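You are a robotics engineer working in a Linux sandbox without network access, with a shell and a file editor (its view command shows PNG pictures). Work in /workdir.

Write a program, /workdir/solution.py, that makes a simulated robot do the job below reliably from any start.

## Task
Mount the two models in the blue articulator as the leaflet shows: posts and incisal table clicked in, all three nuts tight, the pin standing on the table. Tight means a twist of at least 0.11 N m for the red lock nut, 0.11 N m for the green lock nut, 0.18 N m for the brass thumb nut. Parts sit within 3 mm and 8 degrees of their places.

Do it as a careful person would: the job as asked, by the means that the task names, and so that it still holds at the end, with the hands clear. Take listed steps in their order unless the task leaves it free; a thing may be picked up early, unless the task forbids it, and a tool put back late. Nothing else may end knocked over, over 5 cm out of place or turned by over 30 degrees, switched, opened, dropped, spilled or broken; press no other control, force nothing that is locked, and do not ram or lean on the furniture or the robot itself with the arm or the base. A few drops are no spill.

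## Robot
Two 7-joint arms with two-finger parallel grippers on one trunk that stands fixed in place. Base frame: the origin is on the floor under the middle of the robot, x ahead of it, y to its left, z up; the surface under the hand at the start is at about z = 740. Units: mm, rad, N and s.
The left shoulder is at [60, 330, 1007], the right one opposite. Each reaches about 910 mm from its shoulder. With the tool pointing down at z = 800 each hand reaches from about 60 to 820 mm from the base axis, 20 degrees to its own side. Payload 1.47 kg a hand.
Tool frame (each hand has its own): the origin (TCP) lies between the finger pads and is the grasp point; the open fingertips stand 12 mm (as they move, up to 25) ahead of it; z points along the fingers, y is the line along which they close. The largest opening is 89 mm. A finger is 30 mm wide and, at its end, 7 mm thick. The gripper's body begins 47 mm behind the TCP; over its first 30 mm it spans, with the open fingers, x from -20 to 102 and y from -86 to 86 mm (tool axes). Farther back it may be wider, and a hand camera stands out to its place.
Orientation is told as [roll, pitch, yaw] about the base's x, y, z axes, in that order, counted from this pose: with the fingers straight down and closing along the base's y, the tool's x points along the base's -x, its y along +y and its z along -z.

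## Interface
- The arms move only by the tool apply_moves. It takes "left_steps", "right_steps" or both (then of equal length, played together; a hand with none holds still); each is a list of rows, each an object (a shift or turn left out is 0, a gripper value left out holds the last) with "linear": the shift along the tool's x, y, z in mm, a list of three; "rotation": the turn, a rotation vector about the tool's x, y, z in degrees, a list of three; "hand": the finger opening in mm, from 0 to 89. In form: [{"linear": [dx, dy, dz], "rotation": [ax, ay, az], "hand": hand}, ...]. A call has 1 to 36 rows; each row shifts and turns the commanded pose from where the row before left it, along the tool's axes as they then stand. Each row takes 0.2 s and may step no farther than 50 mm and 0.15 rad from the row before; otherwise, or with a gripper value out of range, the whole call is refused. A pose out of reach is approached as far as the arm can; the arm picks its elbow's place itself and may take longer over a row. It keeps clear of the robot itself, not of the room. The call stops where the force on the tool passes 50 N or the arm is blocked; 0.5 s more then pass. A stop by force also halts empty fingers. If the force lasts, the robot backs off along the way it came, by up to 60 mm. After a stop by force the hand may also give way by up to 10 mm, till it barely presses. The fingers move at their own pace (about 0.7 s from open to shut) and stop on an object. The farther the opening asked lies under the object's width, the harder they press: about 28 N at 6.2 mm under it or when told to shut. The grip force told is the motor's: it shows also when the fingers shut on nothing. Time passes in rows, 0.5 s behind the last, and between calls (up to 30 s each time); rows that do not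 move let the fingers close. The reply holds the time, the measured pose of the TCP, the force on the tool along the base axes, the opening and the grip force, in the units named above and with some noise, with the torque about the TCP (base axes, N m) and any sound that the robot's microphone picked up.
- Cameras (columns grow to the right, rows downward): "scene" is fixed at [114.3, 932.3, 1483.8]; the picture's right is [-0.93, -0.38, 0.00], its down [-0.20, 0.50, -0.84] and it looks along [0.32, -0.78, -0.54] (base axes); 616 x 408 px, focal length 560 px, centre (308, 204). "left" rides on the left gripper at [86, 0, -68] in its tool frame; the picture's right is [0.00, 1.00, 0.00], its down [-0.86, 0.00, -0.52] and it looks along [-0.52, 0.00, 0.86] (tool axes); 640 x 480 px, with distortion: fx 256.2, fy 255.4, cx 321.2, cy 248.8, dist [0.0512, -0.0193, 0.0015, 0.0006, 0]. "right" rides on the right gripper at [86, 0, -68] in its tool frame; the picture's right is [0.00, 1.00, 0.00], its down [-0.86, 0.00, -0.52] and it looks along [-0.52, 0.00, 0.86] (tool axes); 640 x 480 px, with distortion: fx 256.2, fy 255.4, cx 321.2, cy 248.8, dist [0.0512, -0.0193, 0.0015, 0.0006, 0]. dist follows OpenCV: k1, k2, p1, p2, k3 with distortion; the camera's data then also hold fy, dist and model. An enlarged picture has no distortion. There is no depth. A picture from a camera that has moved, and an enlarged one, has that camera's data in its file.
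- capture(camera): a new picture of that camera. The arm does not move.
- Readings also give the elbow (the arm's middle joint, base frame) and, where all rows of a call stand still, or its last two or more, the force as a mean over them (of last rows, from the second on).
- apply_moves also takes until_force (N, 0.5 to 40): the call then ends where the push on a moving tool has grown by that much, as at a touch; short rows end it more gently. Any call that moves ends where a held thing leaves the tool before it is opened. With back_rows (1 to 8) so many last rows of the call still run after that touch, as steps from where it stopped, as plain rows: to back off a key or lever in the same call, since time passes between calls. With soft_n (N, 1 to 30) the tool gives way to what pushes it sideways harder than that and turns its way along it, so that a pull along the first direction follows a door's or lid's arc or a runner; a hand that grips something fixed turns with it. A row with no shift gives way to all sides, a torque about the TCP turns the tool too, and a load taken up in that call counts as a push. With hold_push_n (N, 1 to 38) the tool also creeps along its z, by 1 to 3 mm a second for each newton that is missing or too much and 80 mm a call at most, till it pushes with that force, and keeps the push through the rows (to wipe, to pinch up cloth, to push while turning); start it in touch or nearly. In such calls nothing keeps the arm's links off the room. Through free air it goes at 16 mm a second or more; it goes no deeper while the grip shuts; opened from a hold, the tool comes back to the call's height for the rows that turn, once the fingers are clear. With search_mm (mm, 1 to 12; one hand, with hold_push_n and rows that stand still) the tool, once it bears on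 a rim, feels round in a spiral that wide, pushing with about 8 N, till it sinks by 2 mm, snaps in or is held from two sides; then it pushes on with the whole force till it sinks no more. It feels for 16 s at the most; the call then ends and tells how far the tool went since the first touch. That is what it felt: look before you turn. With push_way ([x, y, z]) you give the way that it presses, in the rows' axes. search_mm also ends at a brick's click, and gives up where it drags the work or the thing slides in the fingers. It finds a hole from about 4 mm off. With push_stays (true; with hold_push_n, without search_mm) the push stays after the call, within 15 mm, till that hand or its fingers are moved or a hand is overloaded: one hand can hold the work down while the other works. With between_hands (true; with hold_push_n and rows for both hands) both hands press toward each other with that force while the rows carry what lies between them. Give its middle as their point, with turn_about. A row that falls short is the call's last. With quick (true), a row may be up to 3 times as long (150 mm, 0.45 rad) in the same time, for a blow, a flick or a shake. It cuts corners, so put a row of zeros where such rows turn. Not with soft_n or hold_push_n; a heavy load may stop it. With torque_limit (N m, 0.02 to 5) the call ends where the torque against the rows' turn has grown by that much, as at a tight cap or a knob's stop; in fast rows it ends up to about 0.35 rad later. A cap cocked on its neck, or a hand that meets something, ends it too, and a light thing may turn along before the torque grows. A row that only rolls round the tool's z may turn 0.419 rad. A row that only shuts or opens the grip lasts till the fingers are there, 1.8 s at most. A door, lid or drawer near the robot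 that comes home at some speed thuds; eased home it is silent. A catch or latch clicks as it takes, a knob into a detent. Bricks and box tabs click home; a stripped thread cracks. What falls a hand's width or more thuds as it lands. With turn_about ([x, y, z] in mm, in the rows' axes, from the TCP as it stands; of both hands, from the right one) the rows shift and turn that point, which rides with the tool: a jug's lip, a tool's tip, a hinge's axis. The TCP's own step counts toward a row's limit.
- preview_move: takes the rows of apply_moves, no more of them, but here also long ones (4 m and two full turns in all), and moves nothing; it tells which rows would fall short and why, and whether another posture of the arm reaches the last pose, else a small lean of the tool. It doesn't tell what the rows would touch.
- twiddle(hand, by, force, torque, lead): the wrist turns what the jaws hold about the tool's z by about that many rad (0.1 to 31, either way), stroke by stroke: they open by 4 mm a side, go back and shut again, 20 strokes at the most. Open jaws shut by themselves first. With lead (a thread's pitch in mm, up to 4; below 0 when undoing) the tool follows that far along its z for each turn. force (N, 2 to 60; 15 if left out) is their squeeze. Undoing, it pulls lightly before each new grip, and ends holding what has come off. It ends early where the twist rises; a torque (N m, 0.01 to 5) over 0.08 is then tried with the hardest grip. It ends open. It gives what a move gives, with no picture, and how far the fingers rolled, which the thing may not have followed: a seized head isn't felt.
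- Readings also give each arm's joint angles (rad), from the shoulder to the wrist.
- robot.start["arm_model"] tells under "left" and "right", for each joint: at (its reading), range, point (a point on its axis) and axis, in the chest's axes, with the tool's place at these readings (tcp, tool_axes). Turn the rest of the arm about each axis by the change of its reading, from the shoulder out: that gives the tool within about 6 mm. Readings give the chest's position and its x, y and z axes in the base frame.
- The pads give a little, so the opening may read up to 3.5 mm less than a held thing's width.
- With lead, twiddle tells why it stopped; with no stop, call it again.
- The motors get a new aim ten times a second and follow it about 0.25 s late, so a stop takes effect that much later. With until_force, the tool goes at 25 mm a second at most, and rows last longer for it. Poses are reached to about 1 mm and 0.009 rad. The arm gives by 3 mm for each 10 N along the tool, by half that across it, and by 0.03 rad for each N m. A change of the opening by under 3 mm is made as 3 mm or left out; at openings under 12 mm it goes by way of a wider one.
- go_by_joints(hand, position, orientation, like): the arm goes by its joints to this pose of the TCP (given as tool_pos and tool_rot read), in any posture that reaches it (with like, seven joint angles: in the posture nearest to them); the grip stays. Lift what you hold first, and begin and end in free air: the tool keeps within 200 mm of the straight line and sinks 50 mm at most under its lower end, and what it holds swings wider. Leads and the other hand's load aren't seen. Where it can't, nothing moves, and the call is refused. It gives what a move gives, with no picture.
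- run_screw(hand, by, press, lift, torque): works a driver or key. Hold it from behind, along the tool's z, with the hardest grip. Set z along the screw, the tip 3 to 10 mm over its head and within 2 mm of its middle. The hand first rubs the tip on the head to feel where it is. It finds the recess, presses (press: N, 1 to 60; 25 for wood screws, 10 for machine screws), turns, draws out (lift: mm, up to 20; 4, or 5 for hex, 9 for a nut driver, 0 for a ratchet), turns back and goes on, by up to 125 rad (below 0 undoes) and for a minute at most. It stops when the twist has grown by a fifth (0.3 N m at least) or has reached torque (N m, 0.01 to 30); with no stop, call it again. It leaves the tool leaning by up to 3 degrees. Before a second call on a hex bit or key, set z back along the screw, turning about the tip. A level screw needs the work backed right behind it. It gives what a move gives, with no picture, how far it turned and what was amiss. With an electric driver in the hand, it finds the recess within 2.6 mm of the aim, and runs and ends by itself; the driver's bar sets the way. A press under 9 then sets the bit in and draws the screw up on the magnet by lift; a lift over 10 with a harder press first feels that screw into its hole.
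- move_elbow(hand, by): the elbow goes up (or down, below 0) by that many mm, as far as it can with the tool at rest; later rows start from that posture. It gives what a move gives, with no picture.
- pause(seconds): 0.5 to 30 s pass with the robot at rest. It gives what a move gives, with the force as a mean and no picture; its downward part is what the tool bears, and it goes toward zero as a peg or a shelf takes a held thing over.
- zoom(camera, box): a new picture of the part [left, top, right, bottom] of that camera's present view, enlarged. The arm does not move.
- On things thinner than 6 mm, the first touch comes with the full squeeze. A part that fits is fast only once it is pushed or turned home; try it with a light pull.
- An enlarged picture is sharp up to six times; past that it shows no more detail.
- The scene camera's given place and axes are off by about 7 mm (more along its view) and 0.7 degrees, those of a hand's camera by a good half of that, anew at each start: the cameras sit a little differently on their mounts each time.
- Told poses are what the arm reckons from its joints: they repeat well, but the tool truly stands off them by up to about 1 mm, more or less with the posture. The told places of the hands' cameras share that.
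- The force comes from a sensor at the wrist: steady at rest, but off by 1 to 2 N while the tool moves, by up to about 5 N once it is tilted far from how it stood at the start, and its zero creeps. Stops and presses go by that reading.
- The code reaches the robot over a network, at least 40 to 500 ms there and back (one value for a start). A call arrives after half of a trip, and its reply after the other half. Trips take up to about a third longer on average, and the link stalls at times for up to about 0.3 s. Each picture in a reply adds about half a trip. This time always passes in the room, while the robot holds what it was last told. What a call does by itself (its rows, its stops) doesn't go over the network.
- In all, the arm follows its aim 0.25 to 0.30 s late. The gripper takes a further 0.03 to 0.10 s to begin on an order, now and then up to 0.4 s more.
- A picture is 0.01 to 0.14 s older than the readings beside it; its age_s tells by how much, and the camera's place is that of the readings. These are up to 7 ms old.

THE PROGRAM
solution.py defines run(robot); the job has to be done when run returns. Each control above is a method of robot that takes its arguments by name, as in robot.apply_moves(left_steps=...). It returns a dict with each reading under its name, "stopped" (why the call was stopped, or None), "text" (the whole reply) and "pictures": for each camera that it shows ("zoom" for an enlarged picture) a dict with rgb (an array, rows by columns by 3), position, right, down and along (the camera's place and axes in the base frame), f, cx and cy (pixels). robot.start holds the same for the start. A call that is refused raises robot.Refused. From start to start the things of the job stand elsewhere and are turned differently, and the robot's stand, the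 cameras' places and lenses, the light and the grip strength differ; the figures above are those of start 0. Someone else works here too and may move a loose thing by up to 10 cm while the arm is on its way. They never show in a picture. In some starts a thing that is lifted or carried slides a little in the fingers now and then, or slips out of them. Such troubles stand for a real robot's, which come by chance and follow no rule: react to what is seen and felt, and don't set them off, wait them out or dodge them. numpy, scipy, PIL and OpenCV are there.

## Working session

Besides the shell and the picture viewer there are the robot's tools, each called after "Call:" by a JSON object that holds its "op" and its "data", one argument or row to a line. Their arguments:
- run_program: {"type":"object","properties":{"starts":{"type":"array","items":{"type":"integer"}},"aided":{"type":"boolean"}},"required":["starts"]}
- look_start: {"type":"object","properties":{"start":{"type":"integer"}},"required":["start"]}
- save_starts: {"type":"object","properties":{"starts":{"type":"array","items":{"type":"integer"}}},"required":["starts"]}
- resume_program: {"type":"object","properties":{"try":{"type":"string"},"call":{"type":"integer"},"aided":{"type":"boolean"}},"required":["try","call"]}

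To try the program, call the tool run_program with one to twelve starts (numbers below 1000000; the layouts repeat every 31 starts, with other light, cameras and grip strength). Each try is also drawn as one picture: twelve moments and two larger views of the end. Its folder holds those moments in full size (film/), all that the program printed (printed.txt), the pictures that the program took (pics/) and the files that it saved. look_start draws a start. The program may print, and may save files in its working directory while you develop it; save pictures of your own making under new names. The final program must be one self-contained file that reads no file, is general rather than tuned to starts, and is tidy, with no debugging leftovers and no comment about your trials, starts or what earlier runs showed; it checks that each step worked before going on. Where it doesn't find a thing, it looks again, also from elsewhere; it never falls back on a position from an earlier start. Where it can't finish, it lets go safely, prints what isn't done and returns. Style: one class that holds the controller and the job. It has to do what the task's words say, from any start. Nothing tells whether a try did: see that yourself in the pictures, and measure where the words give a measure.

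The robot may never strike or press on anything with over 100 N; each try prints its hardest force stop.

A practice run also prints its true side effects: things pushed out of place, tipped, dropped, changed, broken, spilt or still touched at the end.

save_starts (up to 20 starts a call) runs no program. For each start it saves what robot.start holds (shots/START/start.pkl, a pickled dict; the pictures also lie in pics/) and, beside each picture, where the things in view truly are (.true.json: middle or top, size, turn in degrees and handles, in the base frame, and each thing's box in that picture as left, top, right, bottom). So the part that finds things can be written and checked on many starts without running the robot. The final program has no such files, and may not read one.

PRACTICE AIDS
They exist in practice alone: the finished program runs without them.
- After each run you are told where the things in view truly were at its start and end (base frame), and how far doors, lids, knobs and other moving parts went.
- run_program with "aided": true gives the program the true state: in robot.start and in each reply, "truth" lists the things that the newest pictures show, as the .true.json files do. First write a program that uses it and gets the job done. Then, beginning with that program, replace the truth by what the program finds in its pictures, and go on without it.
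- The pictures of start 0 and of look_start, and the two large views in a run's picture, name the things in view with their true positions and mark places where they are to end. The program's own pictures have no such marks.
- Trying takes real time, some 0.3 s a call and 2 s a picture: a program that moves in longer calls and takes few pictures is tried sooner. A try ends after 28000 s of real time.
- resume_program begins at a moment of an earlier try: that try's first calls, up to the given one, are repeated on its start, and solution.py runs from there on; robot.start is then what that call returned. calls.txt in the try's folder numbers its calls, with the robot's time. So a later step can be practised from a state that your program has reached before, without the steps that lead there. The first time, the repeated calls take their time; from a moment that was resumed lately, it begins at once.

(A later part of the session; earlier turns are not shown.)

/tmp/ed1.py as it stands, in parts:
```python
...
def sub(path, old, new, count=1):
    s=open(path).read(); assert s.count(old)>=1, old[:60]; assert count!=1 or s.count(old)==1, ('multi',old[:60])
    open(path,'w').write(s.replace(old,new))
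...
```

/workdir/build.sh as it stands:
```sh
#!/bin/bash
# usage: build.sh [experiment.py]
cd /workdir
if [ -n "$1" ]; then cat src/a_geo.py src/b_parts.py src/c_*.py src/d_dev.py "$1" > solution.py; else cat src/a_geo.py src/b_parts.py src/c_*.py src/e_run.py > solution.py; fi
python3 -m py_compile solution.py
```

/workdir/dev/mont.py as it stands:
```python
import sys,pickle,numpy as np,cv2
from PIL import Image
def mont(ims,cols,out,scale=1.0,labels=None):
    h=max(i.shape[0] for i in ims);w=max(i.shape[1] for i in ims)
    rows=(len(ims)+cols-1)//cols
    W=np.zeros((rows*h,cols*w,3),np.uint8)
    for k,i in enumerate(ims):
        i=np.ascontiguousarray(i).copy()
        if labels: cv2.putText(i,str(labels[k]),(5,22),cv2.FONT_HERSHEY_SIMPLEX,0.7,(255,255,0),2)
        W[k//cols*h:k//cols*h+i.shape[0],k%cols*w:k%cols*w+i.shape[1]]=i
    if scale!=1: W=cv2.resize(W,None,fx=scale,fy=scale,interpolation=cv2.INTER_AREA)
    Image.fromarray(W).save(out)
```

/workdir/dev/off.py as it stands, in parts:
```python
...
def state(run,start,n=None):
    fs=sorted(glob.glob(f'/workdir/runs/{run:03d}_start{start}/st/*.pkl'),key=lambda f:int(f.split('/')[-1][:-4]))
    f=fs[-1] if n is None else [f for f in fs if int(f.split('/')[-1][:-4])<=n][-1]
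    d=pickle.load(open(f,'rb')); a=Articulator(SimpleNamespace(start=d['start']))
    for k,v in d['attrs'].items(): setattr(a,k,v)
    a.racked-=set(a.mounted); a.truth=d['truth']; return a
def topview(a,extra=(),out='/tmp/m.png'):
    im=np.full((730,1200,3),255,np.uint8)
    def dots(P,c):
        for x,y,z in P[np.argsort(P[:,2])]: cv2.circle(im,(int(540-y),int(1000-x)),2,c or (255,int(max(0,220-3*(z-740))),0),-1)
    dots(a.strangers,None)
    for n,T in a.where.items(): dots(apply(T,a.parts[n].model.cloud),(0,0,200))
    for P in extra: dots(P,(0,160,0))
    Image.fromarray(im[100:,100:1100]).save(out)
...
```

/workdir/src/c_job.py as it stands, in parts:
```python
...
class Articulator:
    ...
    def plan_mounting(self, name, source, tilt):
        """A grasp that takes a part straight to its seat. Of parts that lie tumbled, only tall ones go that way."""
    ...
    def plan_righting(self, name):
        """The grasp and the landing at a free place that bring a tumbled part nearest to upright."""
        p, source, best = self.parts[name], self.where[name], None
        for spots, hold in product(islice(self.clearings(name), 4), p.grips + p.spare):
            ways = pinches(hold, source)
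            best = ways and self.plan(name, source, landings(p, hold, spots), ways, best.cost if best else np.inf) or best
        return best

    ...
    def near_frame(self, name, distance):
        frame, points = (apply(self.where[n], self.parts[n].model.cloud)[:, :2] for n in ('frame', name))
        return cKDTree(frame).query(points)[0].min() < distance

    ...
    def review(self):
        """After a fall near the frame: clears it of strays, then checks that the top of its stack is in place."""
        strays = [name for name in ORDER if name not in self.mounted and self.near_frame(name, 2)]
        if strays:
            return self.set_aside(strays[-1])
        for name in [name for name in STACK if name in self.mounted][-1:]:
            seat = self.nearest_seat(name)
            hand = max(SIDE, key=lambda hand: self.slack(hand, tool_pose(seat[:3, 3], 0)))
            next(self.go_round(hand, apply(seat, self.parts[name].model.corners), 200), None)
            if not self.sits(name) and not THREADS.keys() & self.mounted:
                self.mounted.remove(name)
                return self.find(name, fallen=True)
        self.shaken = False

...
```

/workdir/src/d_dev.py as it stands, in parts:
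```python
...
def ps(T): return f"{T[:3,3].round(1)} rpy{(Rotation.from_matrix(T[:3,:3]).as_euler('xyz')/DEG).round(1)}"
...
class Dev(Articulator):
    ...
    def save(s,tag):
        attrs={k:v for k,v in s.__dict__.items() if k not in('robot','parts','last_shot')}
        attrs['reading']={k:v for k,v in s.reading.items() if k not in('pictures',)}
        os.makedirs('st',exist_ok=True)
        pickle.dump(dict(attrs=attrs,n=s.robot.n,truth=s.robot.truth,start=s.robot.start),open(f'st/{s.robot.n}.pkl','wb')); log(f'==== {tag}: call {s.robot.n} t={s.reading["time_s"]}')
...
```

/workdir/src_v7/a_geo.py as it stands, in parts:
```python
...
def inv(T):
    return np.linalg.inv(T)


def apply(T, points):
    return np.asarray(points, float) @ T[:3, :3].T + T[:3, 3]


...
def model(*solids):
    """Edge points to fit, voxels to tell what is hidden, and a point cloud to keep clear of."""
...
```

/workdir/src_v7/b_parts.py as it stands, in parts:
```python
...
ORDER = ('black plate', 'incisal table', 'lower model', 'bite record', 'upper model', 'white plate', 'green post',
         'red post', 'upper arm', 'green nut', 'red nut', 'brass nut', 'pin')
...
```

```bash
cd /workdir && for s in 151 156 160; do echo "=== $s"; awk '/DROP pin/{f=1} f' runs/048_start$s/log.txt | cut -c1-190 | head -32; done; cat dev/off.py dev/pics.py
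```

```text
=== 151
!! DROP pin 0.7
   #686 t=1702.7 l  [559.2, 5.6, 957.3] F [0.1, 0.3, -0.3] w 49.6 | heard: thud
==== hunt pin: call 688 t=1705.9
  #707 any way 5 shots 0.61 [574.7  10.3 741.6] rpy[16.3 -0.7 24.4] from [584. -10. 820.]
!! hunt pin True lean 16
  hunted [574.7  10.3 741.6] rpy[16.3 -0.7 24.4]  err[ 0.2  0.1 -0.1] tilt 16 real 39
!! set_in failed pin
!! review
!! aside pin
=== 156
!! DROP pin 0.7
   #726 t=1857.3 r  [648.4, -131.0, 952.3] F [0.6, -1.3, 0.1] w 49.7 | heard: thud
==== hunt pin: call 728 t=1860.1
  #745 any way 5 shots 0.32 [758.1  65.7 752.7] rpy[96.6  1.4 31.1] from [784.  -3. 756.]
  #759 any way 5 shots 0.11 [733.6  54.8 795. ] rpy[86.6  2.9 25.9] from [758. -23. 812.]
  #768 any way 5 shots 0.18 [761.8  46.4 776.8] rpy[114.9   5.4  51.6] from [800.   3. 742.]
!! hunt pin False lean 0
  hunted [ 658.5 -131.5  740. ] rpy[  0.    0.  -61.8]  err[-18.5  16.5  27. ] tilt 84 real 86
==== hunt pin: call 772 t=1968.1
  #792 any way 5 shots 0.19 [ 656.9 -129.5  756.5] rpy[46.6 -5.3 71.4] from [ 706. -137.  796.]
  #804 any way 5 shots 0.37 [ 647.2 -118.2  745.5] rpy[79.  -0.2 45.9] from [ 707. -168.  757.]
  #816 any way 5 shots 0.14 [884.9 176.  825.9] rpy[ 154.   -13.5 -143.1] from [872. 155. 802.]
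!! hunt pin False lean 0
  hunted [ 658.5 -131.5  740. ] rpy[  0.    0.  -61.8]  err[-18.5  16.5  27. ] tilt 84 real 139
==== hunt pin: call 820 t=2092.0
  #842 any way 5 shots 0.17 [ 691.9 -617.2  750.5] rpy[ 89.9   5.3 179.6] from [ 699. -531.  760.]
  #851 any way 5 shots 0.13 [ 826.2 -547.9  751.2] rpy[27.  11.3 76.2] from [ 840. -521.  770.]
   #866 t=2206.3 r move_elbow by=150 [593.3, -462.5, 873.0] F [1.8, -1.1, 0.4] w 88.9 | right hand out of reach, approached as far as the arm can: row 1 [ 0.3  0.3 -0.5  2.1 -0.3  0.6  1.1]
  #865 any way 5 shots 0.18 [ 636.1 -503.6  757.7] rpy[-90.2  -0.2 179.3] from [ 617. -508.  750.]
!! hunt pin False lean 0
  hunted [ 658.5 -131.5  740. ] rpy[  0.    0.  -61.8]  err[-18.5  16.5  27. ] tilt 84 real 89
==== hunt pin: call 868 t=2210.4
  #895 any way 5 shots 0.06 [356.9 -33.6 854.1] rpy[-79.8  -6.8  40.2] from [361. -29. 857.]
  #906 any way 5 shots 0.09 [308.7 156.3 789.9] rpy[64.4 -3.7  8.7] from [333. 101. 808.]
   #919 t=2332.6 l move_elbow by=150 [264.6, -12.0, 932.0] F [-1.1, 1.2, 0.8] w 88.9 | left hand out of reach, approached as far as the arm can: row 1 [ 0.8 -0.3  0.3  2.5 -0.3  0.7  1.2]
  #918 any way 5 shots 0.11 [304.9 -27.2 795.3] rpy[ 132.     4.9 -164.3] from [319. -18. 809.]
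!! hunt pin False lean 0
  hunted [ 658.5 -131.5  740. ] rpy[  0.    0.  -61.8]  err[-18.5  16.5  27. ] tilt 84 real 96
==== hunt pin: call 921 t=2336.7
  #946 any way 5 shots 0.08 [319.1 -79.8 836.3] rpy[95.4  0.2 -1.7] from [ 330. -163.  835.]
  #957 any way 5 shots 0.07 [ 308.9 -291.9  818.5] rpy[  28.8   -2.3 -176.4] from [ 331. -304.  844.]
  #968 any way 5 shots 0.13 [ 297.7 -161.4  746.5] rpy[87.7 -4.8 -1.7] from [ 303. -227.  752.]
=== 160
!! DROP pin 0.7
   #719 t=1769.6 r  [566.3, -73.2, 952.7] F [-0.4, 0.6, 0.2] w 49.6 | heard: thud
==== hunt pin: call 721 t=1772.4
  #742 any way 5 shots 0.38 [758.5 -74.7 739.5] rpy[ 83.8   0.1 -91.6] from [682. -72. 747.]
  #757 any way 5 shots 0.18 [680.1  56.1 777.4] rpy[114.5  -3.8   6.6] from [677.  -6. 754.]
  #768 any way 5 shots 0.33 [759.  -76.3 744.2] rpy[ 87.1  -4.6 -92.7] from [675. -62. 770.]
!! hunt pin False lean 0
  hunted [561.9 -72.1 740. ] rpy[  0.    0.  -85.5]  err[-153.1    0.9   38. ] tilt 87 real 101
==== hunt pin: call 770 t=1888.6
  #790 any way 5 shots 0.11 [214.3  40.8 822.1] rpy[-120.5    6.7  172.1] from [237.  26. 812.]
  #800 any way 5 shots 0.21 [675.   66.1 763.7] rpy[ -90.6   -4.1 -175.5] from [668.  37. 756.]
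  #813 any way 5 shots 0.03 [301.5  72.1 780.7] rpy[  34.1   -0.9 -178.3] from [304. 112. 849.]
!! hunt pin False lean 0
  hunted [561.9 -72.1 740. ] rpy[  0.    0.  -85.5]  err[-153.1    0.9   38. ] tilt 87 real 91
==== hunt pin: call 815 t=2007.5
   #820 t=2024.4 l move_elbow by=150 [627.9, 1.0, 924.1] F [0.0, 0.2, -0.4] w 88.7 | left hand out of reach, approached as far as the arm can: row 1 [ 0.3  0.5  0.4  1.5 -0.4  0.9 -2.4]
  #835 any way 5 shots 0.39 [758.7 -73.  741.9] rpy[ 84.8   4.6 -91.4] from [682. -72. 745.]
!! hunt pin True lean 85
  hunted [758.7 -73.  741.9] rpy[ 84.8   4.6 -91.4]  err[0.8 0.7 0.7] tilt 87 real 44
!! set_in failed pin
!! review
  #843 measure frame 0.61 [570.5 -92.4 740.7] rpy[ -0.1   0.1 -92.8] d=[-0.3 -0.2  0.7] err[ 0.  -0.1  1.2] -1
  #844 measure upper arm 0.71 [570.3 -93.3 817.8] rpy[ -0.1   0.  -92.8] d=[ 0.9 -0.2  1.3] err[-0.2  0.1  0.8] -1
==== pin: call 844 t=2081.8
!! aside pin
import sys,pickle,glob
sys.path.insert(0,'/workdir'); sys.path.insert(0,'/workdir/dev')
from solution import *
from PIL import Image
def state(run,start,n=None):
    fs=sorted(glob.glob(f'/workdir/runs/{run:03d}_start{start}/st/*.pkl'),key=lambda f:int(f.split('/')[-1][:-4]))
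    f=fs[-1] if n is None else [f for f in fs if int(f.split('/')[-1][:-4])<=n][-1]
    d=pickle.load(open(f,'rb')); a=Articulator(SimpleNamespace(start=d['start']))
    for k,v in d['attrs'].items(): setattr(a,k,v)
    a.racked-=set(a.mounted); a.truth=d['truth']; return a
def topview(a,extra=(),out='/tmp/m.png'):
    im=np.full((730,1200,3),255,np.uint8)
    def dots(P,c):
        for x,y,z in P[np.argsort(P[:,2])]: cv2.circle(im,(int(540-y),int(1000-x)),2,c or (255,int(max(0,220-3*(z-740))),0),-1)
    dots(a.strangers,None)
    for n,T in a.where.items(): dots(apply(T,a.parts[n].model.cloud),(0,0,200))
    for P in extra: dots(P,(0,160,0))
    Image.fromarray(im[100:,100:1100]).save(out)
from pics import zoom_map
def load_shot(run,start,n,wide=False):
    r=f'/workdir/runs/{run:03d}_start{start}'; d=pickle.load(open(f'{r}/shots/{n}.pkl','rb')); s=SimpleNamespace(**d['shot'])
    s.image=cv2.GaussianBlur(np.array(Image.open(zoom_map(r)[n]).convert('RGB')).astype(np.float32),(0,0),1.0)
    s.others=[(finger_model(round(d['opening'])),s.tool)]; s.d=d
    if wide: s.tones=tones(s)
    return s
def wides(run,start,lo,hi):
    r=f'/workdir/runs/{run:03d}_start{start}'
    ns=[n for n in zoom_map(r) if lo<=n<=hi and pickle.load(open(f'{r}/shots/{n}.pkl','rb'))['shot']['f']<300]
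    return [load_shot(run,start,n,True) for n in ns]
import sys,glob,os,numpy as np
sys.path.insert(0,'/workdir/dev')
from mont import mont
from PIL import Image
def zoom_map(run):
    calls=[l.split() for l in open(run+'/calls.txt') if l.strip() and l.split()[0].isdigit()]
    ns=[int(c[0]) for c in calls if c[3]=='zoom']
    if os.path.isdir(run+'/shots'): ns=sorted(int(f[:-4]) for f in os.listdir(run+'/shots'))
    fs=sorted(glob.glob(run+'/pics/*_zoom.png'),key=lambda f:int(os.path.basename(f).split('_')[0]))
    return dict(zip(ns[len(ns)-len(fs):],fs))
def load(f,g=.75):
    a=np.array(Image.open(f).convert('RGB')).astype(float); return np.clip(255*(a/np.percentile(a,99.5))**g,0,255).astype(np.uint8)
if __name__=='__main__':
    a=sys.argv[1].split("."); run=glob.glob("/workdir/runs/%03d_start%s"%(int(a[0]),a[1] if len(a)>1 else "*"))[0]; ns=sys.argv[2:]; zm=zoom_map(run); ims=[]
    for n in ns:
        if n.startswith('o'): ims.append(np.array(Image.open(glob.glob(run+'/ov/%04d_*'%int(n[1:]))[0])))
        else: ims.append(load(zm[int(n)]))
    cols=1 if len(ims)==1 else 2 if len(ims)<=4 else 3 if len(ims)<=9 else 4
    mont(ims,cols,'/tmp/m.png',min(1,1400/640/cols),ns)
```

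```bash
cd /workdir && export OMP_NUM_THREADS=1 && python3 - <<'E'
exec(open('/tmp/ed1.py').read())
sub('src/c_job.py',"strays = [name for name in ORDER if name not in self.mounted and self.near_frame(name, 2)]","strays = [name for name in ORDER if name not in self.mounted and name != 'pin' and self.near_frame(name, 2)]")
E
./build.sh dev/full.py; cat > /tmp/w1.py <<'E'
import sys; sys.path.insert(0,'/workdir/dev')
from off import *
ims=[]
for st,T in ((151,None),(160,None)):
    a=state(48,st)
    if st==151:
        T=np.eye(4); T[:3,:3]=Rotation.from_euler('xyz',[16.3,-.7,24.4],degrees=True).as_matrix(); T[:3,3]=(574.7,10.3,741.6); a.where['pin']=T
    F=inv(a.where['frame']); print(st,ps(F@a.where['pin']),'head',apply(F@a.where['pin'],(0,0,79)).round(),'frame',ps(a.where['frame']),'rack',ps(a.where['rack']))
    print(a.plan_mounting('pin',a.where['pin'],40), a.plan_righting('pin'))
    pin=a.where.pop('pin'); topview(a,[apply(pin,a.parts['pin'].model.cloud)]); ims.append(np.array(Image.open('/tmp/m.png'))[50:500,250:750])
Image.fromarray(np.hstack(ims)).save('/tmp/m.png')
E
python3 /tmp/w1.py
```

```text
151 [-53.9   3.1   1.6] rpy[ 16.3  -0.7 114.5] head [-33.  11.  77.] frame [571.6 -43.6 740. ] rpy[  0.    0.  -90.1] rack [682.6 174.1 740. ] rpy[  0.   0. -88.]
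None None
160 [-28.7 187.    1.9] rpy[84.8  4.6  1.5] head [-26. 108.   9.] frame [570.5 -92.4 740. ] rpy[  0.    0.  -92.8] rack [705.6  10.8 740. ] rpy[  0.    0.  -85.8]
None None
```

View /tmp/m.png

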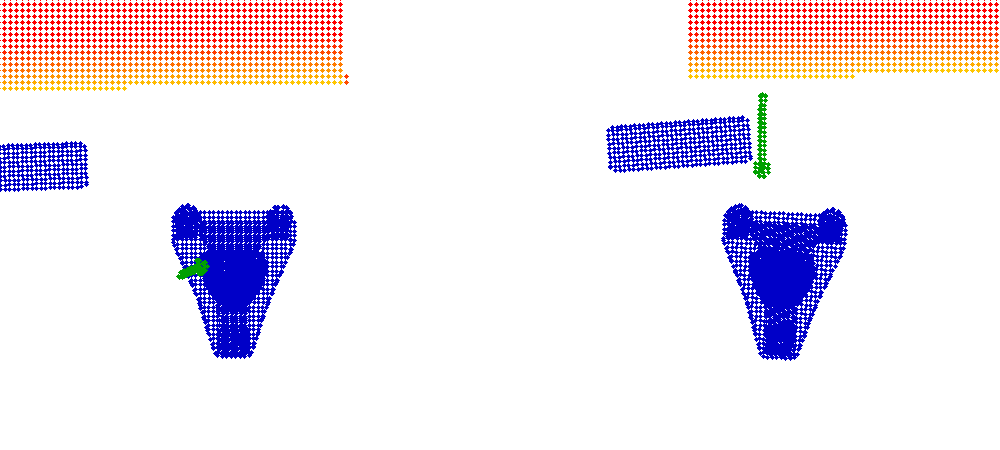

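```bash
cd /workdir && ./build.sh dev/full.py && tail -3 solution.py
```

```text
    return r
def run(robot):
    Dev(robot).go()
```

Call:
{"op": "run_program", "data": {
  "starts": [170,171,172,173,174,175,176,177,178,179,180,181],
  "aided": true
}}

```text
start 170: the program ran to its end; ended at 1487 s after 605 calls; force stops 0; side effects: none; picture: runs/049_start170/film.png
truly, at the start (base frame, mm): articulator frame middle [661.0, -23.0, 750.0], turned -104.0 degrees; incisal pin middle [676.0, 119.0, 789.0], turned -84.0 degrees; black mounting plate middle [375.0, 17.0, 746.0], turned 124.0 degrees; white mounting plate middle [721.0, 282.0, 755.0], turned 0.0 degrees; yellow lower model middle [400.0, 179.0, 752.0], turned -48.0 degrees; purple bite record middle [511.0, -32.0, 744.0], turned 146.0 degrees; green upper model middle [585.0, 247.0, 754.0], turned -163.0 degrees; upper arm middle [655.0, -190.0, 748.0], turned -81.0 degrees; red post middle [674.0, 166.0, 793.0], turned -84.0 degrees; red lock nut middle [475.0, 45.0, 747.0], turned -44.0 degrees; green post middle [669.0, 218.0, 793.0], turned -84.0 degrees; green lock nut middle [433.0, -177.0, 747.0], turned -83.0 degrees; incisal table middle [500.0, -287.0, 747.0], turned 155.0 degrees; brass thumb nut middle [534.0, -114.0, 747.0], turned -124.0 degrees; small steel ring middle [499.0, 345.0, 767.0], turned -90.0 degrees; premolar die middle [519.0, -384.0, 763.0], turned -90.0 degrees
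truly, at the end (base frame, mm): articulator frame middle [614.0, 5.0, 750.0], turned -95.0 degrees; incisal pin middle [558.0, 10.0, 810.0], turned -11.0 degrees; black mounting plate middle [620.0, 5.0, 758.0], turned 85.0 degrees; white mounting plate middle [620.0, 5.0, 824.0], turned -99.0 degrees; yellow lower model middle [619.0, 5.0, 772.0], turned -96.0 degrees; purple bite record middle [616.0, 6.0, 784.0], turned -97.0 degrees; green upper model middle [619.0, 6.0, 800.0], turned -99.0 degrees; upper arm middle [611.0, 6.0, 825.0], turned -94.0 degrees; red post middle [677.0, 46.0, 791.0], turned -95.0 degrees; red lock nut middle [684.0, 46.0, 833.0], turned -48.0 degrees; green post middle [669.0, -45.0, 791.0], turned -95.0 degrees; green lock nut middle [676.0, -46.0, 833.0], turned -148.0 degrees; incisal table middle [558.0, 10.0, 760.0], turned 176.0 degrees; brass thumb nut middle [620.0, 5.0, 832.0], turned -138.0 degrees; left incisor segment middle [520.0, -486.0, 765.0], turned -90.0 degrees; bridge die middle [519.0, -452.0, 763.0], turned -90.0 degrees
All parts are mounted.
VERDICT 1.7 mm (upper arm), 4 deg (upper model)
t=1487.0 real=1887 calls=605; #77 shift [-50.  30.] []; #208 hunt bite record True lean 0; #208 set_in failed bite record; #208 review

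start 171: the program ran to its end; ended at 1581 s after 589 calls; force stops 0; side effects: none; picture: runs/049_start171/film.png
truly, at the start (base frame, mm): articulator frame middle [589.0, -160.0, 750.0], turned -114.0 degrees; incisal pin middle [762.0, -8.0, 789.0], turned -90.0 degrees; black mounting plate middle [374.0, -1.0, 746.0], turned 174.0 degrees; white mounting plate middle [669.0, 136.0, 755.0], turned -95.0 degrees; yellow lower model middle [526.0, 166.0, 752.0], turned -88.0 degrees; purple bite record middle [410.0, -305.0, 744.0], turned -138.0 degrees; green upper model middle [606.0, -18.0, 754.0], turned -158.0 degrees; upper arm middle [697.0, -383.0, 748.0], turned 121.0 degrees; red post middle [765.0, 39.0, 793.0], turned -90.0 degrees; red lock nut middle [463.0, -201.0, 747.0], turned -171.0 degrees; green post middle [765.0, 91.0, 793.0], turned -90.0 degrees; green lock nut middle [495.0, -354.0, 747.0], turned 59.0 degrees; incisal table middle [748.0, -103.0, 747.0], turned -138.0 degrees; brass thumb nut middle [720.0, -175.0, 747.0], turned 136.0 degrees; small steel ring middle [549.0, 245.0, 767.0], turned -90.0 degrees; yellow silicone ring middle [634.0, 245.0, 767.0], turned -90.0 degrees
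truly, at the end (base frame, mm): articulator frame middle [590.0, -159.0, 750.0], turned -115.0 degrees; incisal pin middle [540.0, -136.0, 810.0], turned -145.0 degrees; black mounting plate middle [596.0, -163.0, 758.0], turned -116.0 degrees; white mounting plate middle [596.0, -162.0, 824.0], turned 60.0 degrees; yellow lower model middle [595.0, -162.0, 772.0], turned -117.0 degrees; purple bite record middle [592.0, -161.0, 784.0], turned -118.0 degrees; green upper model middle [595.0, -162.0, 800.0], turned -120.0 degrees; upper arm middle [588.0, -159.0, 825.0], turned -115.0 degrees; red post middle [664.0, -143.0, 791.0], turned -115.0 degrees; red lock nut middle [670.0, -146.0, 833.0], turned -47.0 degrees; green post middle [625.0, -226.0, 791.0], turned -116.0 degrees; green lock nut middle [631.0, -230.0, 833.0], turned 4.0 degrees; brass thumb nut middle [596.0, -162.0, 832.0], turned 66.0 degrees; three-tooth segment middle [570.0, -518.0, 765.0], turned -90.0 degrees; bridge die middle [569.0, -552.0, 763.0], turned -90.0 degrees; left incisor segment middle [570.0, -586.0, 765.0], turned -90.0 degrees
All parts are mounted.
VERDICT 1.4 mm (black plate), 5 deg (white plate)
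t=1580.3 real=1830 calls=589; #148 aside lower model; #244 aside white plate

start 172: the program ran to its end; ended at 1382 s after 575 calls; force stops 0; side effects: none; picture: runs/049_start172/film.png
truly, at the start (base frame, mm): articulator frame middle [564.0, 6.0, 750.0], turned -94.0 degrees; incisal pin middle [668.0, 170.0, 789.0], turned -76.0 degrees; black mounting plate middle [546.0, 212.0, 746.0], turned 55.0 degrees; white mounting plate middle [785.0, 289.0, 755.0], turned -34.0 degrees; yellow lower model middle [361.0, 231.0, 752.0], turned -63.0 degrees; purple bite record middle [397.0, 24.0, 744.0], turned 167.0 degrees; green upper model middle [374.0, -62.0, 754.0], turned -5.0 degrees; upper arm middle [647.0, -175.0, 748.0], turned -11.0 degrees; red post middle [659.0, 216.0, 793.0], turned -76.0 degrees; red lock nut middle [473.0, 224.0, 747.0], turned 136.0 degrees; green post middle [647.0, 266.0, 793.0], turned -76.0 degrees; green lock nut middle [548.0, -204.0, 747.0], turned -4.0 degrees; incisal table middle [450.0, -87.0, 747.0], turned 57.0 degrees; brass thumb nut middle [455.0, -238.0, 747.0], turned -27.0 degrees; small steel ring middle [499.0, 395.0, 767.0], turned -90.0 degrees; post rack middle [656.0, 215.0, 752.0], turned -76.0 degrees
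truly, at the end (base frame, mm): articulator frame middle [564.0, 5.0, 750.0], turned -94.0 degrees; incisal pin middle [509.0, 10.0, 810.0], turned -33.0 degrees; black mounting plate middle [570.0, 4.0, 758.0], turned -95.0 degrees; white mounting plate middle [570.0, 4.0, 824.0], turned -100.0 degrees; yellow lower model middle [569.0, 4.0, 772.0], turned -95.0 degrees; purple bite record middle [566.0, 4.0, 784.0], turned -96.0 degrees; green upper model middle [569.0, 4.0, 800.0], turned -98.0 degrees; upper arm middle [562.0, 5.0, 825.0], turned -95.0 degrees; red post middle [627.0, 46.0, 791.0], turned -94.0 degrees; red lock nut middle [634.0, 46.0, 833.0], turned 137.0 degrees; green post middle [620.0, -46.0, 791.0], turned -94.0 degrees; green lock nut middle [627.0, -46.0, 833.0], turned -39.0 degrees; incisal table middle [509.0, 9.0, 760.0], turned 86.0 degrees; brass thumb nut middle [570.0, 4.0, 832.0], turned -99.0 degrees; large steel ring middle [499.0, 475.0, 767.0], turned -90.0 degrees; left incisor segment middle [519.0, -436.0, 765.0], turned -90.0 degrees
All parts are mounted.
VERDICT 1.3 mm (pin), 6 deg (white plate)
t=1382.0 real=1721 calls=575; #205 aside white plate

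start 173: the program ran to its end; ended at 1444 s after 593 calls; force stops 0; side effects: none; picture: runs/049_start173/film.png
truly, at the start (base frame, mm): articulator frame middle [483.0, -54.0, 750.0], turned 168.0 degrees; incisal pin middle [739.0, 68.0, 789.0], turned -97.0 degrees; black mounting plate middle [683.0, -192.0, 746.0], turned 42.0 degrees; white mounting plate middle [463.0, 162.0, 755.0], turned -152.0 degrees; yellow lower model middle [607.0, 187.0, 752.0], turned -38.0 degrees; purple bite record middle [385.0, -370.0, 744.0], turned 73.0 degrees; green upper model middle [673.0, -75.0, 754.0], turned -175.0 degrees; upper arm middle [611.0, -314.0, 748.0], turned 85.0 degrees; red post middle [747.0, 114.0, 793.0], turned -97.0 degrees; red lock nut middle [543.0, -194.0, 747.0], turned 54.0 degrees; green post middle [754.0, 166.0, 793.0], turned -97.0 degrees; green lock nut middle [731.0, -289.0, 747.0], turned 178.0 degrees; incisal table middle [476.0, -187.0, 747.0], turned -58.0 degrees; brass thumb nut middle [606.0, -109.0, 747.0], turned -79.0 degrees; premolar die middle [569.0, -434.0, 763.0], turned -90.0 degrees; three-tooth segment middle [570.0, -468.0, 765.0], turned -90.0 degrees
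truly, at the end (base frame, mm): articulator frame middle [481.0, -54.0, 750.0], turned 167.0 degrees; incisal pin middle [493.0, 0.0, 810.0], turned -163.0 degrees; black mounting plate middle [479.0, -60.0, 758.0], turned 167.0 degrees; white mounting plate middle [479.0, -60.0, 824.0], turned 163.0 degrees; yellow lower model middle [479.0, -59.0, 772.0], turned 166.0 degrees; purple bite record middle [480.0, -56.0, 784.0], turned 165.0 degrees; green upper model middle [479.0, -59.0, 800.0], turned 163.0 degrees; upper arm middle [481.0, -52.0, 825.0], turned 167.0 degrees; red post middle [512.0, -122.0, 791.0], turned 166.0 degrees; red lock nut middle [511.0, -129.0, 833.0], turned 135.0 degrees; green post middle [423.0, -102.0, 791.0], turned 167.0 degrees; green lock nut middle [421.0, -109.0, 833.0], turned 110.0 degrees; incisal table middle [492.0, 0.0, 760.0], turned -13.0 degrees; brass thumb nut middle [479.0, -60.0, 832.0], turned -14.0 degrees; left incisor segment middle [570.0, -536.0, 765.0], turned -90.0 degrees; bridge die middle [569.0, -502.0, 763.0], turned -90.0 degrees
All parts are mounted.
VERDICT 1.8 mm (incisal table), 4 deg (upper model)
t=1443.7 real=1797 calls=593; #307 search green post

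start 174: the program ran to its end; ended at 1491 s after 597 calls; force stops 0; side effects: none; picture: runs/049_start174/film.png
truly, at the start (base frame, mm): articulator frame middle [621.0, -56.0, 750.0], turned -106.0 degrees; incisal pin middle [749.0, 111.0, 789.0], turned -78.0 degrees; black mounting plate middle [561.0, 94.0, 746.0], turned 29.0 degrees; white mounting plate middle [437.0, 160.0, 755.0], turned -83.0 degrees; yellow lower model middle [588.0, 196.0, 752.0], turned -27.0 degrees; purple bite record middle [435.0, -206.0, 744.0], turned 113.0 degrees; green upper model middle [460.0, 24.0, 754.0], turned 173.0 degrees; upper arm middle [692.0, -287.0, 748.0], turned -94.0 degrees; red post middle [742.0, 158.0, 793.0], turned -79.0 degrees; red lock nut middle [651.0, 119.0, 747.0], turned -160.0 degrees; green post middle [732.0, 209.0, 793.0], turned -79.0 degrees; green lock nut middle [357.0, -220.0, 747.0], turned 32.0 degrees; incisal table middle [778.0, -15.0, 747.0], turned -28.0 degrees; brass thumb nut middle [715.0, -175.0, 747.0], turned -69.0 degrees; small steel ring middle [549.0, 295.0, 767.0], turned -90.0 degrees; yellow silicone ring middle [634.0, 295.0, 767.0], turned -90.0 degrees
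truly, at the end (base frame, mm): articulator frame middle [606.0, -62.0, 750.0], turned -107.0 degrees; incisal pin middle [553.0, -46.0, 810.0], turned -77.0 degrees; black mounting plate middle [612.0, -65.0, 758.0], turned 72.0 degrees; white mounting plate middle [612.0, -65.0, 824.0], turned 68.0 degrees; yellow lower model middle [611.0, -64.0, 772.0], turned -109.0 degrees; purple bite record middle [608.0, -64.0, 784.0], turned -110.0 degrees; green upper model middle [611.0, -65.0, 800.0], turned -112.0 degrees; upper arm middle [604.0, -63.0, 825.0], turned -108.0 degrees; red post middle [677.0, -36.0, 791.0], turned -107.0 degrees; red lock nut middle [684.0, -38.0, 833.0], turned 6.0 degrees; green post middle [650.0, -124.0, 791.0], turned -107.0 degrees; green lock nut middle [657.0, -126.0, 833.0], turned -39.0 degrees; incisal table middle [553.0, -46.0, 760.0], turned -107.0 degrees; brass thumb nut middle [612.0, -65.0, 832.0], turned -95.0 degrees; left incisor segment middle [569.0, -536.0, 765.0], turned -90.0 degrees; bridge die middle [569.0, -502.0, 763.0], turned -90.0 degrees
All parts are mounted.
VERDICT 2.0 mm (upper arm), 5 deg (upper model)
t=1490.8 real=1835 calls=597; #75 shift [-20. -10.] []; #110 aside incisal table; #444 aside red nut

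start 175: the program ran to its end; ended at 1315 s after 544 calls; force stops 0; side effects: none; picture: runs/049_start175/film.png
truly, at the start (base frame, mm): articulator frame middle [572.0, -67.0, 750.0], turned -84.0 degrees; incisal pin middle [712.0, 98.0, 789.0], turned -79.0 degrees; black mounting plate middle [535.0, 230.0, 746.0], turned -87.0 degrees; white mounting plate middle [326.0, 25.0, 755.0], turned -37.0 degrees; yellow lower model middle [548.0, 115.0, 752.0], turned 82.0 degrees; purple bite record middle [396.0, -114.0, 744.0], turned -27.0 degrees; green upper model middle [474.0, -302.0, 754.0], turned -27.0 degrees; upper arm middle [659.0, -267.0, 748.0], turned 150.0 degrees; red post middle [706.0, 144.0, 793.0], turned -79.0 degrees; red lock nut middle [650.0, 39.0, 747.0], turned 81.0 degrees; green post middle [695.0, 195.0, 793.0], turned -79.0 degrees; green lock nut middle [660.0, -404.0, 747.0], turned 5.0 degrees; incisal table middle [453.0, -40.0, 747.0], turned 57.0 degrees; brass thumb nut middle [711.0, -68.0, 747.0], turned -82.0 degrees; small steel ring middle [499.0, 295.0, 767.0], turned -90.0 degrees; premolar die middle [519.0, -434.0, 763.0], turned -90.0 degrees
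truly, at the end (base frame, mm): articulator frame middle [572.0, -66.0, 750.0], turned -85.0 degrees; incisal pin middle [517.0, -72.0, 810.0], turned 5.0 degrees; black mounting plate middle [579.0, -66.0, 758.0], turned -85.0 degrees; white mounting plate middle [579.0, -65.0, 824.0], turned -89.0 degrees; yellow lower model middle [578.0, -67.0, 772.0], turned -86.0 degrees; purple bite record middle [575.0, -66.0, 784.0], turned -87.0 degrees; green upper model middle [578.0, -66.0, 800.0], turned -89.0 degrees; upper arm middle [571.0, -66.0, 825.0], turned -84.0 degrees; red post middle [627.0, -15.0, 791.0], turned -85.0 degrees; red lock nut middle [635.0, -15.0, 833.0], turned 117.0 degrees; green post middle [636.0, -107.0, 791.0], turned -85.0 degrees; green lock nut middle [643.0, -106.0, 833.0], turned 75.0 degrees; incisal table middle [517.0, -72.0, 760.0], turned 5.0 degrees; brass thumb nut middle [579.0, -65.0, 832.0], turned -55.0 degrees; left incisor segment middle [520.0, -536.0, 765.0], turned -90.0 degrees; bridge die middle [519.0, -502.0, 763.0], turned -90.0 degrees
All parts are mounted.
VERDICT 1.7 mm (lower model), 4 deg (upper model)
t=1314.9 real=1679 calls=544;

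start 176: the program ran to its end; ended at 1427 s after 549 calls; force stops 0; side effects: none; picture: runs/049_start176/film.png
truly, at the start (base frame, mm): articulator frame middle [569.0, -23.0, 750.0], turned -80.0 degrees; incisal pin middle [668.0, 118.0, 789.0], turned -111.0 degrees; black mounting plate middle [386.0, 228.0, 746.0], turned -78.0 degrees; white mounting plate middle [565.0, 234.0, 755.0], turned -176.0 degrees; yellow lower model middle [359.0, -83.0, 752.0], turned 90.0 degrees; purple bite record middle [404.0, -214.0, 744.0], turned -80.0 degrees; green upper model middle [710.0, -73.0, 754.0], turned -115.0 degrees; upper arm middle [554.0, -195.0, 748.0], turned -81.0 degrees; red post middle [688.0, 161.0, 793.0], turned -111.0 degrees; red lock nut middle [528.0, 102.0, 747.0], turned -124.0 degrees; green post middle [707.0, 209.0, 793.0], turned -111.0 degrees; green lock nut middle [367.0, 4.0, 747.0], turned -37.0 degrees; incisal table middle [506.0, 196.0, 747.0], turned 79.0 degrees; brass thumb nut middle [453.0, -315.0, 747.0], turned -144.0 degrees; small steel ring middle [499.0, 345.0, 767.0], turned -90.0 degrees; yellow silicone ring middle [584.0, 345.0, 767.0], turned -90.0 degrees
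truly, at the end (base frame, mm): articulator frame middle [570.0, -23.0, 750.0], turned -80.0 degrees; incisal pin middle [515.0, -33.0, 810.0], turned -20.0 degrees; black mounting plate middle [576.0, -22.0, 758.0], turned -82.0 degrees; white mounting plate middle [576.0, -22.0, 824.0], turned 96.0 degrees; yellow lower model middle [575.0, -22.0, 772.0], turned -82.0 degrees; purple bite record middle [572.0, -22.0, 784.0], turned -84.0 degrees; green upper model middle [575.0, -22.0, 800.0], turned -86.0 degrees; upper arm middle [567.0, -23.0, 825.0], turned -80.0 degrees; red post middle [621.0, 32.0, 791.0], turned -81.0 degrees; red lock nut middle [628.0, 33.0, 833.0], turned 156.0 degrees; green post middle [636.0, -59.0, 791.0], turned -81.0 degrees; green lock nut middle [643.0, -58.0, 833.0], turned -117.0 degrees; incisal table middle [515.0, -33.0, 760.0], turned 100.0 degrees; brass thumb nut middle [576.0, -22.0, 832.0], turned -113.0 degrees; left incisor segment middle [520.0, -486.0, 765.0], turned -90.0 degrees; bridge die middle [519.0, -452.0, 763.0], turned -90.0 degrees
All parts are mounted.
VERDICT 1.6 mm (green nut), 6 deg (upper model)
t=1426.3 real=1800 calls=549;

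start 177: the program ran to its end; ended at 1418 s after 573 calls; force stops 0; side effects: none; picture: runs/049_start177/film.png
truly, at the start (base frame, mm): articulator frame middle [586.0, -41.0, 750.0], turned -91.0 degrees; incisal pin middle [744.0, 96.0, 789.0], turned -77.0 degrees; black mounting plate middle [639.0, 117.0, 746.0], turned 9.0 degrees; white mounting plate middle [493.0, 97.0, 755.0], turned -42.0 degrees; yellow lower model middle [744.0, -9.0, 752.0], turned -50.0 degrees; purple bite record middle [373.0, -178.0, 744.0], turned 93.0 degrees; green upper model middle [473.0, -190.0, 754.0], turned 138.0 degrees; upper arm middle [665.0, -283.0, 748.0], turned -89.0 degrees; red post middle [736.0, 143.0, 793.0], turned -77.0 degrees; red lock nut middle [655.0, -165.0, 747.0], turned -92.0 degrees; green post middle [724.0, 193.0, 793.0], turned -77.0 degrees; green lock nut middle [705.0, -168.0, 747.0], turned -150.0 degrees; incisal table middle [638.0, -383.0, 747.0], turned -4.0 degrees; brass thumb nut middle [764.0, -203.0, 747.0], turned -92.0 degrees; premolar die middle [569.0, -434.0, 763.0], turned -90.0 degrees; blue sprue base middle [549.0, 645.0, 751.0], turned -90.0 degrees
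truly, at the end (base frame, mm): articulator frame middle [587.0, -39.0, 750.0], turned -92.0 degrees; incisal pin middle [531.0, -37.0, 810.0], turned -62.0 degrees; black mounting plate middle [594.0, -40.0, 758.0], turned 87.0 degrees; white mounting plate middle [593.0, -40.0, 824.0], turned -97.0 degrees; yellow lower model middle [593.0, -40.0, 772.0], turned -94.0 degrees; purple bite record middle [590.0, -40.0, 784.0], turned -96.0 degrees; green upper model middle [592.0, -40.0, 800.0], turned -97.0 degrees; upper arm middle [585.0, -39.0, 825.0], turned -92.0 degrees; red post middle [648.0, 4.0, 791.0], turned -92.0 degrees; red lock nut middle [656.0, 4.0, 833.0], turned -139.0 degrees; green post middle [645.0, -88.0, 791.0], turned -92.0 degrees; green lock nut middle [652.0, -88.0, 833.0], turned 148.0 degrees; incisal table middle [532.0, -38.0, 760.0], turned -2.0 degrees; brass thumb nut middle [593.0, -40.0, 832.0], turned -139.0 degrees; left incisor segment middle [569.0, -536.0, 765.0], turned -90.0 degrees; bridge die middle [569.0, -502.0, 763.0], turned -90.0 degrees
All parts are mounted.
VERDICT 1.4 mm (incisal table), 5 deg (upper model)
t=1417.7 real=1867 calls=573; #142 aside lower model; #276 search green post; #469 aside brass nut

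start 178: the program ran to its end; ended at 1501 s after 652 calls; force stops 0; side effects: none; picture: runs/049_start178/film.png
truly, at the start (base frame, mm): articulator frame middle [629.0, -172.0, 750.0], turned -97.0 degrees; incisal pin middle [761.0, -18.0, 789.0], turned -89.0 degrees; black mounting plate middle [425.0, -118.0, 746.0], turned 128.0 degrees; white mounting plate middle [734.0, 172.0, 755.0], turned 13.0 degrees; yellow lower model middle [603.0, 139.0, 752.0], turned 60.0 degrees; purple bite record middle [495.0, -428.0, 744.0], turned -10.0 degrees; green upper model middle [602.0, 41.0, 754.0], turned 179.0 degrees; upper arm middle [720.0, -356.0, 748.0], turned 175.0 degrees; red post middle [763.0, 29.0, 793.0], turned -89.0 degrees; red lock nut middle [500.0, -80.0, 747.0], turned 163.0 degrees; green post middle [762.0, 81.0, 793.0], turned -89.0 degrees; green lock nut middle [756.0, -168.0, 747.0], turned -72.0 degrees; incisal table middle [458.0, -231.0, 747.0], turned -164.0 degrees; brass thumb nut middle [587.0, -299.0, 747.0], turned 61.0 degrees; small steel ring middle [549.0, 245.0, 767.0], turned -90.0 degrees; large steel ring middle [549.0, 325.0, 767.0], turned -90.0 degrees
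truly, at the end (base frame, mm): articulator frame middle [629.0, -172.0, 750.0], turned -98.0 degrees; incisal pin middle [574.0, -163.0, 810.0], turned -129.0 degrees; black mounting plate middle [636.0, -173.0, 758.0], turned -99.0 degrees; white mounting plate middle [635.0, -172.0, 824.0], turned -103.0 degrees; yellow lower model middle [635.0, -173.0, 772.0], turned -100.0 degrees; purple bite record middle [632.0, -172.0, 784.0], turned -101.0 degrees; green upper model middle [635.0, -173.0, 800.0], turned -103.0 degrees; upper arm middle [627.0, -171.0, 825.0], turned -99.0 degrees; red post middle [695.0, -135.0, 791.0], turned -98.0 degrees; red lock nut middle [702.0, -136.0, 833.0], turned 126.0 degrees; green post middle [681.0, -226.0, 791.0], turned -98.0 degrees; green lock nut middle [689.0, -227.0, 833.0], turned -140.0 degrees; incisal table middle [574.0, -164.0, 760.0], turned 172.0 degrees; brass thumb nut middle [635.0, -172.0, 832.0], turned 104.0 degrees; three-tooth segment middle [570.0, -518.0, 765.0], turned -90.0 degrees; bridge die middle [569.0, -552.0, 763.0], turned -90.0 degrees
All parts are mounted.
VERDICT 1.4 mm (brass nut), 5 deg (white plate)
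t=1500.4 real=1835 calls=651; #162 aside lower model; #267 aside white plate; #426 aside green nut; #512 pick failed red nut; #515 survey ['red nut']; #518 pick failed red nut

start 179: the program ran to its end; ended at 1526 s after 620 calls; force stops 0; side effects: none; picture: runs/049_start179/film.png
truly, at the start (base frame, mm): articulator frame middle [538.0, -3.0, 750.0], turned -99.0 degrees; incisal pin middle [690.0, 106.0, 789.0], turned -97.0 degrees; black mounting plate middle [701.0, -103.0, 746.0], turned -38.0 degrees; white mounting plate middle [343.0, 59.0, 755.0], turned -24.0 degrees; yellow lower model middle [352.0, -26.0, 752.0], turned 97.0 degrees; purple bite record middle [426.0, -206.0, 744.0], turned -143.0 degrees; green upper model middle [569.0, 150.0, 754.0], turned -35.0 degrees; upper arm middle [601.0, -240.0, 748.0], turned -79.0 degrees; red post middle [698.0, 152.0, 793.0], turned -97.0 degrees; red lock nut middle [411.0, 126.0, 747.0], turned -56.0 degrees; green post middle [704.0, 204.0, 793.0], turned -97.0 degrees; green lock nut middle [441.0, -332.0, 747.0], turned -60.0 degrees; incisal table middle [554.0, -134.0, 747.0], turned -154.0 degrees; brass thumb nut middle [474.0, 101.0, 747.0], turned 73.0 degrees; small steel ring middle [499.0, 345.0, 767.0], turned -90.0 degrees; yellow silicone ring middle [584.0, 345.0, 767.0], turned -90.0 degrees
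truly, at the end (base frame, mm): articulator frame middle [539.0, -3.0, 750.0], turned -99.0 degrees; incisal pin middle [483.0, 7.0, 810.0], turned -39.0 degrees; black mounting plate middle [545.0, -4.0, 758.0], turned -100.0 degrees; white mounting plate middle [544.0, -4.0, 824.0], turned -104.0 degrees; yellow lower model middle [544.0, -4.0, 772.0], turned -101.0 degrees; purple bite record middle [541.0, -4.0, 784.0], turned -102.0 degrees; green upper model middle [544.0, -4.0, 800.0], turned -104.0 degrees; upper arm middle [536.0, -2.0, 825.0], turned -99.0 degrees; red post middle [605.0, 33.0, 791.0], turned -99.0 degrees; red lock nut middle [612.0, 32.0, 833.0], turned 53.0 degrees; green post middle [590.0, -58.0, 791.0], turned -99.0 degrees; green lock nut middle [597.0, -59.0, 833.0], turned -159.0 degrees; incisal table middle [484.0, 6.0, 760.0], turned 80.0 degrees; brass thumb nut middle [544.0, -4.0, 832.0], turned 110.0 degrees; left incisor segment middle [520.0, -486.0, 765.0], turned -90.0 degrees; bridge die middle [519.0, -452.0, 763.0], turned -90.0 degrees
All parts are mounted.
VERDICT 1.8 mm (pin), 5 deg (white plate)
t=1525.2 real=1842 calls=618; #198 pick failed upper model; #201 survey ['upper model']; #204 pick failed upper model; #238 does not sit upper model; #302 held green post 0.64 32mm 1deg; #360 held red post 0.74 27mm 1deg

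start 180: the program ran to its end; ended at 437 s after 214 calls; force stops 0; side effects: none; picture: runs/049_start180/film.png
truly, at the start (base frame, mm): articulator frame middle [487.0, -94.0, 750.0], turned 93.0 degrees; incisal pin middle [713.0, -31.0, 789.0], turned -71.0 degrees; black mounting plate middle [590.0, 130.0, 746.0], turned 167.0 degrees; white mounting plate middle [501.0, 57.0, 755.0], turned 173.0 degrees; yellow lower model middle [616.0, -138.0, 752.0], turned 63.0 degrees; purple bite record middle [447.0, -277.0, 744.0], turned -94.0 degrees; green upper model middle [861.0, 157.0, 754.0], turned -160.0 degrees; upper arm middle [573.0, -277.0, 748.0], turned -114.0 degrees; red post middle [700.0, 14.0, 793.0], turned -71.0 degrees; red lock nut middle [699.0, -151.0, 747.0], turned -5.0 degrees; green post middle [683.0, 63.0, 793.0], turned -71.0 degrees; green lock nut middle [472.0, -425.0, 747.0], turned 95.0 degrees; incisal table middle [615.0, 2.0, 747.0], turned -139.0 degrees; brass thumb nut middle [347.0, -185.0, 747.0], turned 48.0 degrees; small steel ring middle [499.0, 245.0, 767.0], turned -90.0 degrees; large steel ring middle [499.0, 325.0, 767.0], turned -90.0 degrees
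truly, at the end (base frame, mm): articulator frame middle [487.0, -94.0, 750.0], turned 93.0 degrees; incisal pin middle [713.0, -31.0, 789.0], turned -71.0 degrees; black mounting plate middle [481.0, -93.0, 758.0], turned -88.0 degrees; white mounting plate middle [501.0, 57.0, 755.0], turned 173.0 degrees; yellow lower model middle [482.0, -93.0, 772.0], turned 92.0 degrees; purple bite record middle [485.0, -93.0, 784.0], turned 93.0 degrees; green upper model middle [944.0, 184.0, 754.0], turned -162.0 degrees; upper arm middle [573.0, -277.0, 748.0], turned -114.0 degrees; red post middle [700.0, 14.0, 793.0], turned -71.0 degrees; red lock nut middle [699.0, -151.0, 747.0], turned -5.0 degrees; green post middle [683.0, 63.0, 793.0], turned -71.0 degrees; green lock nut middle [472.0, -425.0, 747.0], turned 95.0 degrees; incisal table middle [543.0, -91.0, 760.0], turned 2.0 degrees; brass thumb nut middle [347.0, -185.0, 747.0], turned 48.0 degrees; three-tooth segment middle [520.0, -518.0, 765.0], turned -90.0 degrees; bridge die middle [519.0, -552.0, 763.0], turned -90.0 degrees
Stopped: cannot get hold of the upper model. Not done: upper model, white plate, green post, red post, upper arm, green nut, red nut, brass nut, pin
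VERDICT 1.5 mm (black plate), 1 deg (incisal table)
t=436.2 real=537 calls=214; #194 aside upper model; #204 pick failed upper model; #204 aside upper model; #207 survey ['upper model']; #211 pick failed upper model; #211 aside upper model

start 181: the program ran to its end; ended at 1620 s after 617 calls; force stops 0; side effects: none; picture: runs/049_start181/film.png
truly, at the start (base frame, mm): articulator frame middle [621.0, -3.0, 750.0], turned -84.0 degrees; incisal pin middle [661.0, 129.0, 789.0], turned -111.0 degrees; black mounting plate middle [765.0, 43.0, 746.0], turned -17.0 degrees; white mounting plate middle [550.0, 149.0, 755.0], turned -174.0 degrees; yellow lower model middle [458.0, 194.0, 752.0], turned 126.0 degrees; purple bite record middle [432.0, -178.0, 744.0], turned -167.0 degrees; green upper model middle [426.0, -58.0, 754.0], turned -12.0 degrees; upper arm middle [621.0, -228.0, 748.0], turned 94.0 degrees; red post middle [681.0, 171.0, 793.0], turned -111.0 degrees; red lock nut middle [699.0, -133.0, 747.0], turned -79.0 degrees; green post middle [699.0, 220.0, 793.0], turned -111.0 degrees; green lock nut middle [688.0, -347.0, 747.0], turned 135.0 degrees; incisal table middle [557.0, -131.0, 747.0], turned -176.0 degrees; brass thumb nut middle [376.0, -308.0, 747.0], turned 46.0 degrees; premolar die middle [569.0, -384.0, 763.0], turned -90.0 degrees; three-tooth segment middle [570.0, -418.0, 765.0], turned -90.0 degrees
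truly, at the end (base frame, mm): articulator frame middle [612.0, -2.0, 750.0], turned -87.0 degrees; incisal pin middle [555.0, -6.0, 810.0], turned -57.0 degrees; black mounting plate middle [618.0, -2.0, 758.0], turned 93.0 degrees; white mounting plate middle [617.0, -2.0, 824.0], turned -91.0 degrees; yellow lower model middle [617.0, -2.0, 772.0], turned -88.0 degrees; purple bite record middle [614.0, -2.0, 784.0], turned -89.0 degrees; green upper model middle [617.0, -2.0, 800.0], turned -92.0 degrees; upper arm middle [609.0, -2.0, 825.0], turned -87.0 degrees; red post middle [668.0, 47.0, 791.0], turned -87.0 degrees; red lock nut middle [676.0, 47.0, 833.0], turned -102.0 degrees; green post middle [674.0, -45.0, 791.0], turned -87.0 degrees; green lock nut middle [681.0, -45.0, 833.0], turned -12.0 degrees; incisal table middle [556.0, -6.0, 760.0], turned -176.0 degrees; brass thumb nut middle [617.0, -2.0, 832.0], turned 130.0 degrees; left incisor segment middle [570.0, -486.0, 765.0], turned -90.0 degrees; bridge die middle [569.0, -452.0, 763.0], turned -90.0 degrees
All parts are mounted.
VERDICT 2.0 mm (pin), 5 deg (upper model)
t=1619.3 real=1937 calls=617; #75 shift [-10.   0.] []; #302 search green post; #454 aside red nut
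```

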